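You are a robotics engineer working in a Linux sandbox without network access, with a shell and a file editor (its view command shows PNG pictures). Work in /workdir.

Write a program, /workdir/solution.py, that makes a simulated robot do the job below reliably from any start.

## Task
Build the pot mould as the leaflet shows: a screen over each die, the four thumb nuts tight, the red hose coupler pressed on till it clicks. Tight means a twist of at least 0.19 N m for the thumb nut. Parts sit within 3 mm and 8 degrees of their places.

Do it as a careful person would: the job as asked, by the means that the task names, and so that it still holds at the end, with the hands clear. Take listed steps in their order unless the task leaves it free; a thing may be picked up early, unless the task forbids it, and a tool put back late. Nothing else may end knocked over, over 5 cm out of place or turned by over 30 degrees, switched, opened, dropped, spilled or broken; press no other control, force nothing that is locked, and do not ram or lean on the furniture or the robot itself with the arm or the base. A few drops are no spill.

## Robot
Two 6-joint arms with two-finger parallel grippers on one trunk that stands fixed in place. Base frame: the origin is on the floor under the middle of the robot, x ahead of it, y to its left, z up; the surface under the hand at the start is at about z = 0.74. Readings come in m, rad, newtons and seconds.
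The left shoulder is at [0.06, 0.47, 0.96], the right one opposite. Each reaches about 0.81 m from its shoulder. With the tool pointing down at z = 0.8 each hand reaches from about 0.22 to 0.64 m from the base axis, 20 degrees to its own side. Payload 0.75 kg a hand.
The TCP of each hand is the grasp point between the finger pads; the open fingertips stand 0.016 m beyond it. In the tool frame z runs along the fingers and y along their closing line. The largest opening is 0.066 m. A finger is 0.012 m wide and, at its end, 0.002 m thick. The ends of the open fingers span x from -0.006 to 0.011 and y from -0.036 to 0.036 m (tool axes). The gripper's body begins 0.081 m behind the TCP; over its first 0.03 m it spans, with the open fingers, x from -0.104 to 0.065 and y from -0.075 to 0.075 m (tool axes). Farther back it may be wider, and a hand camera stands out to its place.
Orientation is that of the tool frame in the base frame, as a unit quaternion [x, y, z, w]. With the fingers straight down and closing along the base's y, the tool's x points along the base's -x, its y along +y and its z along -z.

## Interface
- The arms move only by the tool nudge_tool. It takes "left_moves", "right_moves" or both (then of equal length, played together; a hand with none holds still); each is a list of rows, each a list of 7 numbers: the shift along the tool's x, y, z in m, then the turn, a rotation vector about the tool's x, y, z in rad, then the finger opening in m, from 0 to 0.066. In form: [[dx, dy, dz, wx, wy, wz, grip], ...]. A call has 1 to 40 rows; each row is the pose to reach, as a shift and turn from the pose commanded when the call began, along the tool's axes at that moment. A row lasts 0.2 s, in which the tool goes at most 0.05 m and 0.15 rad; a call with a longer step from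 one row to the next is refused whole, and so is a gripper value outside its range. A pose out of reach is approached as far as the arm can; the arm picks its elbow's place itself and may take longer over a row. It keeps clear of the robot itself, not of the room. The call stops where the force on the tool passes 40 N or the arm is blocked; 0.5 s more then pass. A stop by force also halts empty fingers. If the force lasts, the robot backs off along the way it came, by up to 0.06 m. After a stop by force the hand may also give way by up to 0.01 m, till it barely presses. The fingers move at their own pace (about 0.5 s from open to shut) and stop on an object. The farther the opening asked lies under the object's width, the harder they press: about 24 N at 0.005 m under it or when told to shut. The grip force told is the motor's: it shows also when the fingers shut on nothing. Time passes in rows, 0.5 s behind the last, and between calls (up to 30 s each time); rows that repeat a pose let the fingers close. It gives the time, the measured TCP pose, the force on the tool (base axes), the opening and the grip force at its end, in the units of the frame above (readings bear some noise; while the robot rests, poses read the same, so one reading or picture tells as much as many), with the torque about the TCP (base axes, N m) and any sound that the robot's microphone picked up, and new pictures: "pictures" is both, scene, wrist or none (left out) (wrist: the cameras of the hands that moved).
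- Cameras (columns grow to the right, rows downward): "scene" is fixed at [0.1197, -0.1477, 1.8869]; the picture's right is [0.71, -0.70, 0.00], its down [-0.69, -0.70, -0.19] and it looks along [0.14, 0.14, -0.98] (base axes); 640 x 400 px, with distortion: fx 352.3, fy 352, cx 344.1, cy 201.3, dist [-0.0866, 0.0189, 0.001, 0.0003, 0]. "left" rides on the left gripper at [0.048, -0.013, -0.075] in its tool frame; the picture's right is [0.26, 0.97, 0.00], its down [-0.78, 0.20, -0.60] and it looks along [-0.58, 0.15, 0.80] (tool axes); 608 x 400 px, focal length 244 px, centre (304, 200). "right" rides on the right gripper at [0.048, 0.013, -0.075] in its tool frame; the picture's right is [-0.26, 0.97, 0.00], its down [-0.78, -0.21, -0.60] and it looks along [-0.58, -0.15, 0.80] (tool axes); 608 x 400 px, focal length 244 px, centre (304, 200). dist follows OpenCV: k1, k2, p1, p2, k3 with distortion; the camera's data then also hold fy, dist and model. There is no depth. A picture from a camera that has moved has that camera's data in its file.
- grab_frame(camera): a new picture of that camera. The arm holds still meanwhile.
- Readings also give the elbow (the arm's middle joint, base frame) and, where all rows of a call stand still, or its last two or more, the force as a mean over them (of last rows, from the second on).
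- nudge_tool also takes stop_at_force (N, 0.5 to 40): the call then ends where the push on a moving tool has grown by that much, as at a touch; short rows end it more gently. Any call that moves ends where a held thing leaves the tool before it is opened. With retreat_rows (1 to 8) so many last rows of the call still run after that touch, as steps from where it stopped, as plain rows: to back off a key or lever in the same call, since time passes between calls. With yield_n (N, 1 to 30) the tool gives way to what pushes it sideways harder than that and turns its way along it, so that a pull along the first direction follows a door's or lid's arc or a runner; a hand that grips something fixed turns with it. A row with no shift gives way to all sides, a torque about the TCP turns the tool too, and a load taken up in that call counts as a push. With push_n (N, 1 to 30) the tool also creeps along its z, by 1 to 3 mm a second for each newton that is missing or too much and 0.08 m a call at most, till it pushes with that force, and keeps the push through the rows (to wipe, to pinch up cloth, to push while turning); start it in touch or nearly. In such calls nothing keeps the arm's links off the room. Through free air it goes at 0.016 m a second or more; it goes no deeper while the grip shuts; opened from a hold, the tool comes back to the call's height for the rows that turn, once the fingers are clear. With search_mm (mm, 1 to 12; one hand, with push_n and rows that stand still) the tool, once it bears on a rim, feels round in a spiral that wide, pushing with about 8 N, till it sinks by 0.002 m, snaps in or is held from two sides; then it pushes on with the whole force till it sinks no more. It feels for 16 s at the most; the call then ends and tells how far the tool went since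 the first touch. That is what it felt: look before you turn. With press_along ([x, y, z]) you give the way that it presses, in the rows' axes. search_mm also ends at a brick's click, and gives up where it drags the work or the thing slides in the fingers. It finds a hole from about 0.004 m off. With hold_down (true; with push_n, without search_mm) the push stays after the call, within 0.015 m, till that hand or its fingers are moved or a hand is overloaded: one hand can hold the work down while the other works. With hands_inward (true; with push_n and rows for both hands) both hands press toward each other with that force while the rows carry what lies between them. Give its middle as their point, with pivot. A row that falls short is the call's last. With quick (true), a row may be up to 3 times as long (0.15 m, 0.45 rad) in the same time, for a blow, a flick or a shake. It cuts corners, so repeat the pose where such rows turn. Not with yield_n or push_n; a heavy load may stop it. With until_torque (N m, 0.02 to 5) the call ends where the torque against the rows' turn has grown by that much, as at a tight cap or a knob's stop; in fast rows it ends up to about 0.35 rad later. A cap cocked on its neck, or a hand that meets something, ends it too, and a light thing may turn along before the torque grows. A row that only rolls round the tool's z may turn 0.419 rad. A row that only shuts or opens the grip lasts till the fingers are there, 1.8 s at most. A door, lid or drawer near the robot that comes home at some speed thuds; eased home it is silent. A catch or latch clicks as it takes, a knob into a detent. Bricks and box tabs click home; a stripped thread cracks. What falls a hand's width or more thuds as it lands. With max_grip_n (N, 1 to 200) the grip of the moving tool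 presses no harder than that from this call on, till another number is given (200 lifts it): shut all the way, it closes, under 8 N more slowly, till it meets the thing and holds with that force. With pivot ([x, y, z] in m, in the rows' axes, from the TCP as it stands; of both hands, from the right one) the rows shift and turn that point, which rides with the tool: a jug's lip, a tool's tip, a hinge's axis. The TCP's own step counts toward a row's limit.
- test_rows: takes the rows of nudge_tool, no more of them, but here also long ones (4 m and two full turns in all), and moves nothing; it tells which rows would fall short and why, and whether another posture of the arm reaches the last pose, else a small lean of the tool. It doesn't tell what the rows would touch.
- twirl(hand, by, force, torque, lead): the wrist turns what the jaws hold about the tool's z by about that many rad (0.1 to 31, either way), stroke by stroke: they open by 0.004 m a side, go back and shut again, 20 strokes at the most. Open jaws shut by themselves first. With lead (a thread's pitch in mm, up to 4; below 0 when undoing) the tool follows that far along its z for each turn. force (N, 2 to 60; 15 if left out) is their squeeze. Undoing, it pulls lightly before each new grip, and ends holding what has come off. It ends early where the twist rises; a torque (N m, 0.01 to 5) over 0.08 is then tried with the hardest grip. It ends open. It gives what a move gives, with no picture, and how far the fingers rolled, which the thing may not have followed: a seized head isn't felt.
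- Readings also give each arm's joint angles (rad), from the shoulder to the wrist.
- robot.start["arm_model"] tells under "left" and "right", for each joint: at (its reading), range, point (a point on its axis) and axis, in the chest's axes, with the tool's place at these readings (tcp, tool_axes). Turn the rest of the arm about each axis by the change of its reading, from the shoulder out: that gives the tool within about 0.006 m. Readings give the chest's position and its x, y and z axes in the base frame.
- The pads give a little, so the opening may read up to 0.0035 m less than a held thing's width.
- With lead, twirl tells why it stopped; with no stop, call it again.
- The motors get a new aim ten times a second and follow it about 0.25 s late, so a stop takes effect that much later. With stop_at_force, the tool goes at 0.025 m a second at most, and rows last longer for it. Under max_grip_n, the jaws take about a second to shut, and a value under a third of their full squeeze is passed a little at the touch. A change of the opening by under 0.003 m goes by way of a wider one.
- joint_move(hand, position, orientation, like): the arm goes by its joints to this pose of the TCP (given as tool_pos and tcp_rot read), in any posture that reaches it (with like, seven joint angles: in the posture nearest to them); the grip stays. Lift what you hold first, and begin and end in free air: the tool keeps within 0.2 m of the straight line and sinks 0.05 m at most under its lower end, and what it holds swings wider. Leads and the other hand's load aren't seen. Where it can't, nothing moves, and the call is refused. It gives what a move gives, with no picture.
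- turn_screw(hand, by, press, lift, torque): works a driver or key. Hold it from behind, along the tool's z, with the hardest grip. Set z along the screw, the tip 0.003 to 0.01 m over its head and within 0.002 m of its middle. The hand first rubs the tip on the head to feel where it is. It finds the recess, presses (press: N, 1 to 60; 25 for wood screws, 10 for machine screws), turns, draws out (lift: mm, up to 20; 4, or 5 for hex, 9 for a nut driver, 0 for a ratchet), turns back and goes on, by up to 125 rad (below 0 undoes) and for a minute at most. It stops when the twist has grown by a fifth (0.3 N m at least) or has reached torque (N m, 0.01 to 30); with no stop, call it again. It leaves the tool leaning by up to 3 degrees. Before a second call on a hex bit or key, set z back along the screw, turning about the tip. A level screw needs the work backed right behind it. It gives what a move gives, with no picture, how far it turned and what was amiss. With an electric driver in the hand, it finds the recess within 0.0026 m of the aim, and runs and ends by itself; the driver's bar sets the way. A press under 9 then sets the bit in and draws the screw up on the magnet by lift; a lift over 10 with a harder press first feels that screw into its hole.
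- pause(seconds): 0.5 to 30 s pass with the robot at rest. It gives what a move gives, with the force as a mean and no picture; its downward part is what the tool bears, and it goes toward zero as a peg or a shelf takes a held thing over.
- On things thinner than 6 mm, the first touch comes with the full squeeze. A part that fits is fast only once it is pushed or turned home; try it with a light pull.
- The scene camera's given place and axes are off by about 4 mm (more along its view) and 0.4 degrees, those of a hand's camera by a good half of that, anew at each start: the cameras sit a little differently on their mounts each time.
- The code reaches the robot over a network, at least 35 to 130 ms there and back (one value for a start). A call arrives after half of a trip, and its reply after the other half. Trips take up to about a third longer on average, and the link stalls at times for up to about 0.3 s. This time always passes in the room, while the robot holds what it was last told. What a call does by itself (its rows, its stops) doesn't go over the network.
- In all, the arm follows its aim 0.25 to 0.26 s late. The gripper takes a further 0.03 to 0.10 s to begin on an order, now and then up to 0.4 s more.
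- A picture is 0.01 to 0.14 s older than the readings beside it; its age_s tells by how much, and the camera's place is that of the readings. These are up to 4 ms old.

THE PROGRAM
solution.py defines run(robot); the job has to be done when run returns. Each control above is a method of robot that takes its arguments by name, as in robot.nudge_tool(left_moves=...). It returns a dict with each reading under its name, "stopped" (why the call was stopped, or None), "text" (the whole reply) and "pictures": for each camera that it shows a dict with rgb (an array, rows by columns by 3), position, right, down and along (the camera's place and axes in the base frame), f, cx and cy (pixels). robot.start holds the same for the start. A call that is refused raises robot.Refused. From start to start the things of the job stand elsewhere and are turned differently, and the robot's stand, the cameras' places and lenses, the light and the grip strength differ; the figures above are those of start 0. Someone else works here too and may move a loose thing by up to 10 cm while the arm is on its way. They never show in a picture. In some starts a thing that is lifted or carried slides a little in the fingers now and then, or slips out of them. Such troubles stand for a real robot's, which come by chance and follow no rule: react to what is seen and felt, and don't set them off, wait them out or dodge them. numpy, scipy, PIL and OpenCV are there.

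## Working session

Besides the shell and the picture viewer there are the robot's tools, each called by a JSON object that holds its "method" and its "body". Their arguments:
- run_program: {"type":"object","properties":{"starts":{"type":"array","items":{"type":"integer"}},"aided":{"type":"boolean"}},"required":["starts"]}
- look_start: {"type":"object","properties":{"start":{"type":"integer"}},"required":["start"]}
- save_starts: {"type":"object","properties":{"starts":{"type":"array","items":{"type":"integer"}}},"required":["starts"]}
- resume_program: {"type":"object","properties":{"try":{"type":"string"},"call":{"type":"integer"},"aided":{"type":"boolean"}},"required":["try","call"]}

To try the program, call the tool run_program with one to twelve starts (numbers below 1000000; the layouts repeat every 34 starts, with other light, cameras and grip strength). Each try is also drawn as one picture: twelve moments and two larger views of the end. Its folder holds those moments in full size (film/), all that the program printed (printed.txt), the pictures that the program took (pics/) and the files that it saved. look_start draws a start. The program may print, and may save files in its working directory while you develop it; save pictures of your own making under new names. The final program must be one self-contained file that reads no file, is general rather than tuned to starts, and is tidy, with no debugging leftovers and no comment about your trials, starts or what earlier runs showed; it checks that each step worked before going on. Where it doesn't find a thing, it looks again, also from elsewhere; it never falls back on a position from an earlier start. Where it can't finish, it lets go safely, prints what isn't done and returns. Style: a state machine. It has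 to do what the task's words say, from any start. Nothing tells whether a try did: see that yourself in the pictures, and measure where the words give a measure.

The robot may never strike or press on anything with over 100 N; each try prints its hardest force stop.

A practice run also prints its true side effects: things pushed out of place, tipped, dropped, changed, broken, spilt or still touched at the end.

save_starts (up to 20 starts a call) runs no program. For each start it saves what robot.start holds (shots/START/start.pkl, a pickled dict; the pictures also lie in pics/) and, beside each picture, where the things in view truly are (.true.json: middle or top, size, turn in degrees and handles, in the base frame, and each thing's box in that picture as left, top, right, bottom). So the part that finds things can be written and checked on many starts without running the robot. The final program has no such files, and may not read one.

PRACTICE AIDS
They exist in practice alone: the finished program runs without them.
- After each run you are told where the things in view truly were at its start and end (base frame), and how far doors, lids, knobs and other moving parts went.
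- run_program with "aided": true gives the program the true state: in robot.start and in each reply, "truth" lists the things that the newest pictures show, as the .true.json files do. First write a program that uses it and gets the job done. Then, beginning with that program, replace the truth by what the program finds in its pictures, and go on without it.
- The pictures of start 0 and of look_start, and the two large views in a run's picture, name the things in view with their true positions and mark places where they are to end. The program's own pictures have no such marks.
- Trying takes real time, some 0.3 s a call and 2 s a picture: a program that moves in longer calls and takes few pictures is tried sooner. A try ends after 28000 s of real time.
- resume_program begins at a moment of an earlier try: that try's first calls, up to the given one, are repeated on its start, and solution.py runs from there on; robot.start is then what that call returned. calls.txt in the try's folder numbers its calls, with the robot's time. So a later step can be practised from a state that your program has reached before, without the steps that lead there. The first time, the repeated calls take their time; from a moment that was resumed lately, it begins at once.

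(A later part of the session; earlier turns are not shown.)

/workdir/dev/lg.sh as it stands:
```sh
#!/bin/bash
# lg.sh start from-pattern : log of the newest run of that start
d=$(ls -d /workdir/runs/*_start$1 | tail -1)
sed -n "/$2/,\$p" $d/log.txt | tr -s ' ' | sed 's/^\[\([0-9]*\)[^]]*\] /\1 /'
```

```bash
cd /workdir && wc -l solution.py && dev/lg.sh 3 SURVEY | grep -E "over|wiggle|sits|shut|turned|pulled|TROUBLE|NOTE|FORGET|calibrated|plate|DOUBT" | cut -c1-190 | head -62
```

```text
1968 solution.py
5 plate 0.6630929047261512
23 calibrated 0.09499681261596385 [ -2.35 -4.44 -1.09 0.19 0.18 3.78 -3.19 0.39 -10.63 11.25 57.41 -0.87 -0.92 -3.5 0.48 1.46 -0.11 0.26 0.83 2.33 -1.61 0.19 -0.1 -0.18 0.61 -2.47 -0.09]
41 calibrated 0.09946434740949324 [ -6.86 -5.97 -1.42 2.04 -2. -19.91 1.36 0.41 51.97 -29.8 60.44 -0.11 0.07 -1.59 -1.62 1.78 -0.57 -0.14 0.77 -1.45 1.51 0.16 -0.2 0.22 0.56 -0.12 -0.16]
54 shut [-0.4 -0.47 -0.59] F [ 1. -2. 0.] M [-0.01 0. -0.02] open 30.4 sq 33 [('round die', [0.373, 0.092, 0.757], -52.0, 0, [0.74, 0.774])]
71 over [-1.23 1.27 10.75] F [ 0. -0. -2.] M [ 0. -0.05 0.01] open 30.4 sq 33 [('round die', [0.526, 0.031, 0.8], -96.0, 1, [0.782, 0.817])]
72 wiggle 0.0 [-0.69 0.51 3.2 ] F [-3. 1. 0.] M [-0.08 -0.07 -0.02] open 30.4 sq 33
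73 wiggle 0.0 [0.24 0.14 0.07] F [-2. 2. 4.] M [-0.02 -0.02 0.01] open 30.4 sq 33
78 sits round die (0.0 0.3 0.2 y0.0 l0.2) 0.94/1.00 [('round die', [0.527, 0.03, 0.789], -96.0, 0, [0.772, 0.806])]
89 shut [ 1.41 -0.83 0.15] F [0. 2. 6.] M [ 0.12 -0.1 0.04] open 27.5 sq 33 [('square die', [0.386, 0.183, 0.757], -108.0, 0, [0.74, 0.774])]
104 over [-0.1 -0.25 11.57] F [-1. 2. -1.] M [ 0.01 -0.03 0.03] open 27.5 sq 33 [('square die', [0.463, 0.029, 0.8], -90.0, 0, [0.783, 0.817])]
105 wiggle 0.0 [-0.79 0.95 3.55] F [-2. 3. -0.] M [0. 0. 0.03] open 27.5 sq 33
106 wiggle 0.0 [-0.01 -0.11 0.83] F [-0. 0. 2.] M [0.06 0.01 0.01] open 27.5 sq 33
111 sits square die (-0.6 0.7 0.2 y0.2 l0.4) 0.96/1.00 [('square die', [0.463, 0.031, 0.789], -90.0, 0, [0.772, 0.806])]
121 FORGET round screen [ 0.48 -0.22 0.74]
121 TROUBLE it is not as it seemed from above
133 shut [ 0.92 -0.24 0.18] F [1. 0. 1.] M [ 0.01 -0.05 0.02] open 35.3 sq 33 [('round screen', [0.375, -0.314, 0.759], 87.0, 0, [0.74, 0.778])]
148 over [-0.41 0.28 37.09] F [ 0. -0. 0.] M [-0.01 0.02 -0.03] open 35.3 sq 34 [('round die', [0.527, 0.03, 0.789], -96.0, 0, [0.772, 0.806]), ('round screen', [0.527, 0.03, 0.828], 161.0, 
149 wiggle 0.0 [-0.89 0.3 29.67] F [0. 0. 1.] M [-0.03 0.02 -0.03] open 35.3 sq 33
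150 wiggle 0.0 [-0.52 0.3 -0.15] F [-0. 1. 1.] M [ 0. 0.01 -0.01] open 35.3 sq 33
155 sits round screen (-0.2 -1.1 -0.2 y-0.0 l0.3) 0.67/0.81 [('round die', [0.527, 0.03, 0.789], -96.0, 0, [0.772, 0.806]), ('round screen', [0.527, 0.029, 0.79], 161.0, 0, [0.772, 0.809])]
165 shut [1.07 1.37 0.21] F [-1. 0. 2.] M [-0.05 0.05 -0.04] open 32.7 sq 33 [('square screen', [0.377, -0.026, 0.759], -177.0, 0, [0.74, 0.777])]
179 over [ 0.09 -0.37 36.9 ] F [ 3. 2. -1.] M [ 0. -0.01 0. ] open 32.7 sq 33 [('square die', [0.463, 0.031, 0.789], -90.0, 0, [0.772, 0.806]), ('square screen', [0.463, 0.03, 0.827], -180.0
180 wiggle 0.0 [-0.56 -1.23 27.88] F [-1. 0. 0.] M [-0.03 0.01 -0.04] open 32.7 sq 33
181 wiggle 0.0 [-0.43 -0.82 0.14] F [-0. -1. 3.] M [-0.15 0. -0.04] open 32.7 sq 33
186 sits square screen (-0.1 0.5 -0.5 y0.4 l0.4) 0.78/0.92 [('square die', [0.463, 0.03, 0.789], -90.0, 0, [0.772, 0.806]), ('square screen', [0.463, 0.031, 0.79], -179.0, 0, [0.772, 0.809])
200 shut [ 0.53 0.87 -0.64] F [-0. -0. 0.] M [-0.05 -0.03 -0.05] open 56.8 sq 33 [('round-hole clamp bar', [0.559, 0.38, 0.745], -84.0, 0, [0.74, 0.75])]
218 over [ 0.48 0.45 21.76] F [ 5. -2. -4.] M [-0.03 -0.03 -0.01] open 56.8 sq 33 [('round die', [0.527, 0.03, 0.789], -96.0, 0, [0.772, 0.806]), ('round screen', [0.527, 0.029, 0.79], 161.0
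219 wiggle 0.0 [-0.99 1.03 13.83] F [ 0. -0. -2.] M [ 0.08 0.01 -0.03] open 56.8 sq 32
220 wiggle 0.0 [0.32 0.65 8.19] F [-3. 1. -2.] M [ 0.03 0.04 -0.01] open 56.8 sq 33
224 sits round-hole bar (-0.1 0.6 1.2 y0.2 l0.2) 0.93/0.56 [('round die', [0.527, 0.03, 0.789], -96.0, 0, [0.772, 0.806]), ('round screen', [0.527, 0.03, 0.79], 161.0, 0, [0.772, 0.809]), ('
238 shut [0.36 0.45 0.11] F [-4. -0. 1.] M [-0.17 0.11 -0.07] open 56.7 sq 32 [('square-hole clamp bar', [0.607, -0.263, 0.745], 94.0, 0, [0.74, 0.75])]
255 over [-1.14 -0.42 23.5 ] F [-2. -1. -2.] M [-0.01 -0.01 0. ] open 56.7 sq 33 [('square die', [0.463, 0.03, 0.789], -90.0, 0, [0.772, 0.806]), ('square screen', [0.463, 0.031, 0.79], -179
256 wiggle 0.0 [-1.08 -0.85 12.62] F [-0. -0. -2.] M [0.05 0.01 0.05] open 56.7 sq 32
257 wiggle 0.0 [-0.5 0.59 7.98] F [-3. -2. -1.] M [-0.05 0.06 0. ] open 56.7 sq 33
261 sits square-hole bar (-0.5 0.5 0.8 y-0.1 l0.2) 0.90/0.46 [('square die', [0.463, 0.03, 0.789], -90.0, 0, [0.772, 0.806]), ('square screen', [0.463, 0.031, 0.79], -179.0, 0, [0.772, 0.809
273 shut [ 0.39 0.11 -0.35] F [-1. 1. 3.] M [-0.01 0.1 -0.05] open 26.5 sq 32 [('thumb nut', [0.637, 0.313, 0.754], 7.0, 0, [0.74, 0.768])]
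289 over [-0.05 0.27 12.12] F [-2. 2. 0.] M [0.01 0. 0. ] open 26.5 sq 33 [('thumb nut', [0.527, 0.146, 0.809], 58.0, 0, [0.795, 0.823])]
290 wiggle 0 [-0.52 -0.21 8.14] F [-3. 2. 7.] M [ 0.02 -0.05 -0.02] open 26.5 sq 33
291 wiggle 0.0015 [-0.51 -0.07 8.21] F [-2. 1. 3.] M [ 0.23 0.25 -0.06] open 26.5 sq 33
293 turned 167.95668833393097 [0.83 0.23 7.55] F [-5. 2. 3.] M [-0.22 -0.15 0.07] open 26.5 sq 33
294 pulled [0.49 0.42 7.6 ] F [ 3. -3. -5.] M [-0.05 0. -0.04] open 26.5 sq 33
421 sits thumb nut (0.7 0.6 -0.1 y-0.0 l0.4) 0.72/1.00 [('thumb nut', [0.527, 0.146, 0.796], -91.0, 0, [0.782, 0.81])]
432 shut [-0.24 -0.05 0.45] F [-1. 1. 1.] M [0.06 0. 0.04] open 19.3 sq 33 
447 over [-0.14 0.57 14.63] F [-1. 1. -0.] M [0. 0.01 0.01] open 19.3 sq 33 
448 wiggle 0.0 [-0.21 -0.13 7.33] F [ 1. -1. 0.] M [ 0.03 -0.02 0.03] open 19.3 sq 32
449 wiggle 0 [0.02 0.16 2.49] F [ 0. -1. 1.] M [-0.03 -0.06 0.01] open 19.3 sq 33
450 NOTE left None {'heard': 'snap'}
450 wiggle 0 [ 1.15 -0.39 0.71] F [-2. 2. 9.] M [-0.12 0.01 0.01] open 19.3 sq 33
451 wiggle 0 [ 1.16 -0.3 0.75] F [ 5. -4. 6.] M [-0.1 -0.01 0.02] open 19.3 sq 34
452 wiggle 0 [ 1.17 -0.29 0.62] F [ 6. -5. 12.] M [-0.03 -0.01 -0.02] open 19.3 sq 34
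453 wiggle 0 [ 1.36 -0.35 0.61] F [-2. 2. 16.] M [-0.26 -0.12 -0.05] open 19.3 sq 33
454 wiggle 0 [ 0.97 -0.08 0.78] F [10. -8. 11.] M [-0.15 -0.04 0.04] open 19.3 sq 33
455 wiggle 0 [ 1.4 -0.22 0.59] F [ 0. 1. 21.] M [-0.31 -0.14 -0.02] open 19.3 sq 33
456 wiggle 0 [1.28 0.02 0.61] F [ 7. -6. 19.] M [-0.25 -0.23 0.01] open 19.3 sq 33
457 wiggle 0 [1.25 0.04 0.49] F [ 9. -8. 20.] M [-0.26 -0.25 0.01] open 19.3 sq 33
458 wiggle 0 [ 0.75 0.09 -1.85] F [ 3. -2. 27.] M [-0.29 -0.2 0. ] open 19.3 sq 33
458 TROUBLE it does not click
459 NOTE left None {'heard': 'pop'}
472 over [ 0.38 -0.34 15.14] F [ 4. -3. -1.] M [ 0.03 0.03 -0.03] open 19.1 sq 33 
473 wiggle 0.0 [-0.56 0.11 7.02] F [-0. -1. 0.] M [-0.05 0.01 0.01] open 19.1 sq 32
474 wiggle 0 [-0.4 0.02 2.72] F [ 1. -1. 0.] M [-0.06 -0.01 -0.04] open 19.1 sq 33
475 NOTE left None {'heard': 'snap'}
```

```bash
cd /workdir && dev/lg.sh 3 SCREW | grep -E " nut \[|stroke" | cut -c1-130 | sed "s/\[('thumb nut', //" | paste - - | head -20
```

```text
298 nut [0.19 0.27 7.7 ] 0.78 [0.527, 0.146, 0.805], -109.0, 0, [0.791, 0.819])]	306 stroke 27 18.0 [ 0.85 0.53 -0.73] F [-4. 0. -0.] M [-0.06 -0.24 0.05] open 26.3 sq 33
309 nut [0.31 0.33 7.22] 0.77 [0.527, 0.146, 0.804], 42.0, 0, [0.79, 0.818])]	315 stroke 27 18.0 [ 0.07 0.07 -1.22] F [-5. 2. 1.] M [-0.18 -0.21 0.06] open 26.3 sq 33
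318 nut [0.4 0.41 6.59] 0.76 [0.527, 0.146, 0.803], -165.0, 0, [0.789, 0.817])]	324 stroke 27 18.0 [ 0.18 0.15 -1.28] F [-5. 2. 1.] M [-0.3 -0.1 0.09] open 26.2 sq 33
327 nut [0.45 0.43 5.9 ] 0.81 [0.527, 0.146, 0.803], -13.0, 0, [0.789, 0.817])]	333 stroke 27 18.0 [-0.17 -0.15 -1.66] F [-4. 2. 1.] M [-0.3 -0.2 0.07] open 26.5 sq 34
336 nut [0.51 0.43 5.14] 0.78 [0.527, 0.146, 0.802], 139.0, 0, [0.788, 0.816])]	342 stroke 27 18.0 [-0. -0.05 -1.3 ] F [-3. 1. -1.] M [-0.1 -0.07 0.06] open 26.4 sq 33
345 nut [0.54 0.48 4.44] 0.76 [0.527, 0.146, 0.801], -70.0, 0, [0.787, 0.815])]	352 stroke 27 18.0 [ 0.44 0.16 -1.09] F [-3. 0. -1.] M [-0.07 -0.1 0.08] open 26.3 sq 34
355 nut [0.56 0.54 3.84] 0.76 [0.527, 0.146, 0.801], 82.0, 0, [0.787, 0.815])]	361 stroke 27 18.0 [ 0.48 -0.25 -0.97] F [-5. 2. -0.] M [-0.35 -0.39 0.06] open 26.3 sq 33
364 nut [0.61 0.55 3.19] 0.79 [0.527, 0.146, 0.8], -126.0, 0, [0.786, 0.814])]	370 stroke 27 18.0 [-0.05 -0.41 -0.49] F [-6. 2. 1.] M [-0.39 -0.29 0.04] open 26.3 sq 33
373 nut [0.61 0.55 2.51] 0.78 [0.527, 0.146, 0.799], 25.0, 0, [0.785, 0.813])]	379 stroke 27 18.0 [-0.18 -0.37 -0.78] F [-5. 3. 0.] M [-0.38 -0.25 0.05] open 26.3 sq 33
382 nut [0.64 0.6 1.87] 0.75 [0.527, 0.146, 0.798], 176.0, 0, [0.784, 0.812])]	388 stroke 27 18.0 [-0.39 -0.57 -0.21] F [-5. 1. 0.] M [-0.12 -0.21 0.09] open 26.5 sq 33
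391 nut [0.66 0.62 1.2 ] 0.77 [0.527, 0.146, 0.798], -30.0, 0, [0.784, 0.812])]	397 stroke 27 18.0 [-0.22 -0.15 -0.95] F [-4. 1. 2.] M [0.09 0.04 0.1 ] open 26.2 sq 33
400 nut [0.66 0.61 0.67] 0.78 [0.527, 0.146, 0.797], 122.0, 0, [0.783, 0.811])]	406 stroke 27 18.0 [-0.31 -0.14 -1.01] F [-4. 2. 1.] M [-0.09 -0.04 0.35] open 26.5 sq 33
409 nut [0.65 0.61 0.03] 0.78 [0.527, 0.146, 0.796], -80.0, 0, [0.782, 0.81])]	415 stroke 27 18.0 [ 3.6 3.13 -0.5 ] F [-2. 0. -0.] M [-0.09 -0.06 0.46] open 26.6 sq 33
418 nut [ 0.63 0.6 -0.11] 0.79 [0.527, 0.146, 0.796], -91.0, 0, [0.782, 0.81])]	515 seek thumb nut ['t 0.85'] [-0.2 -0.05 0.14 -0.6 0.03 -0. ]
```

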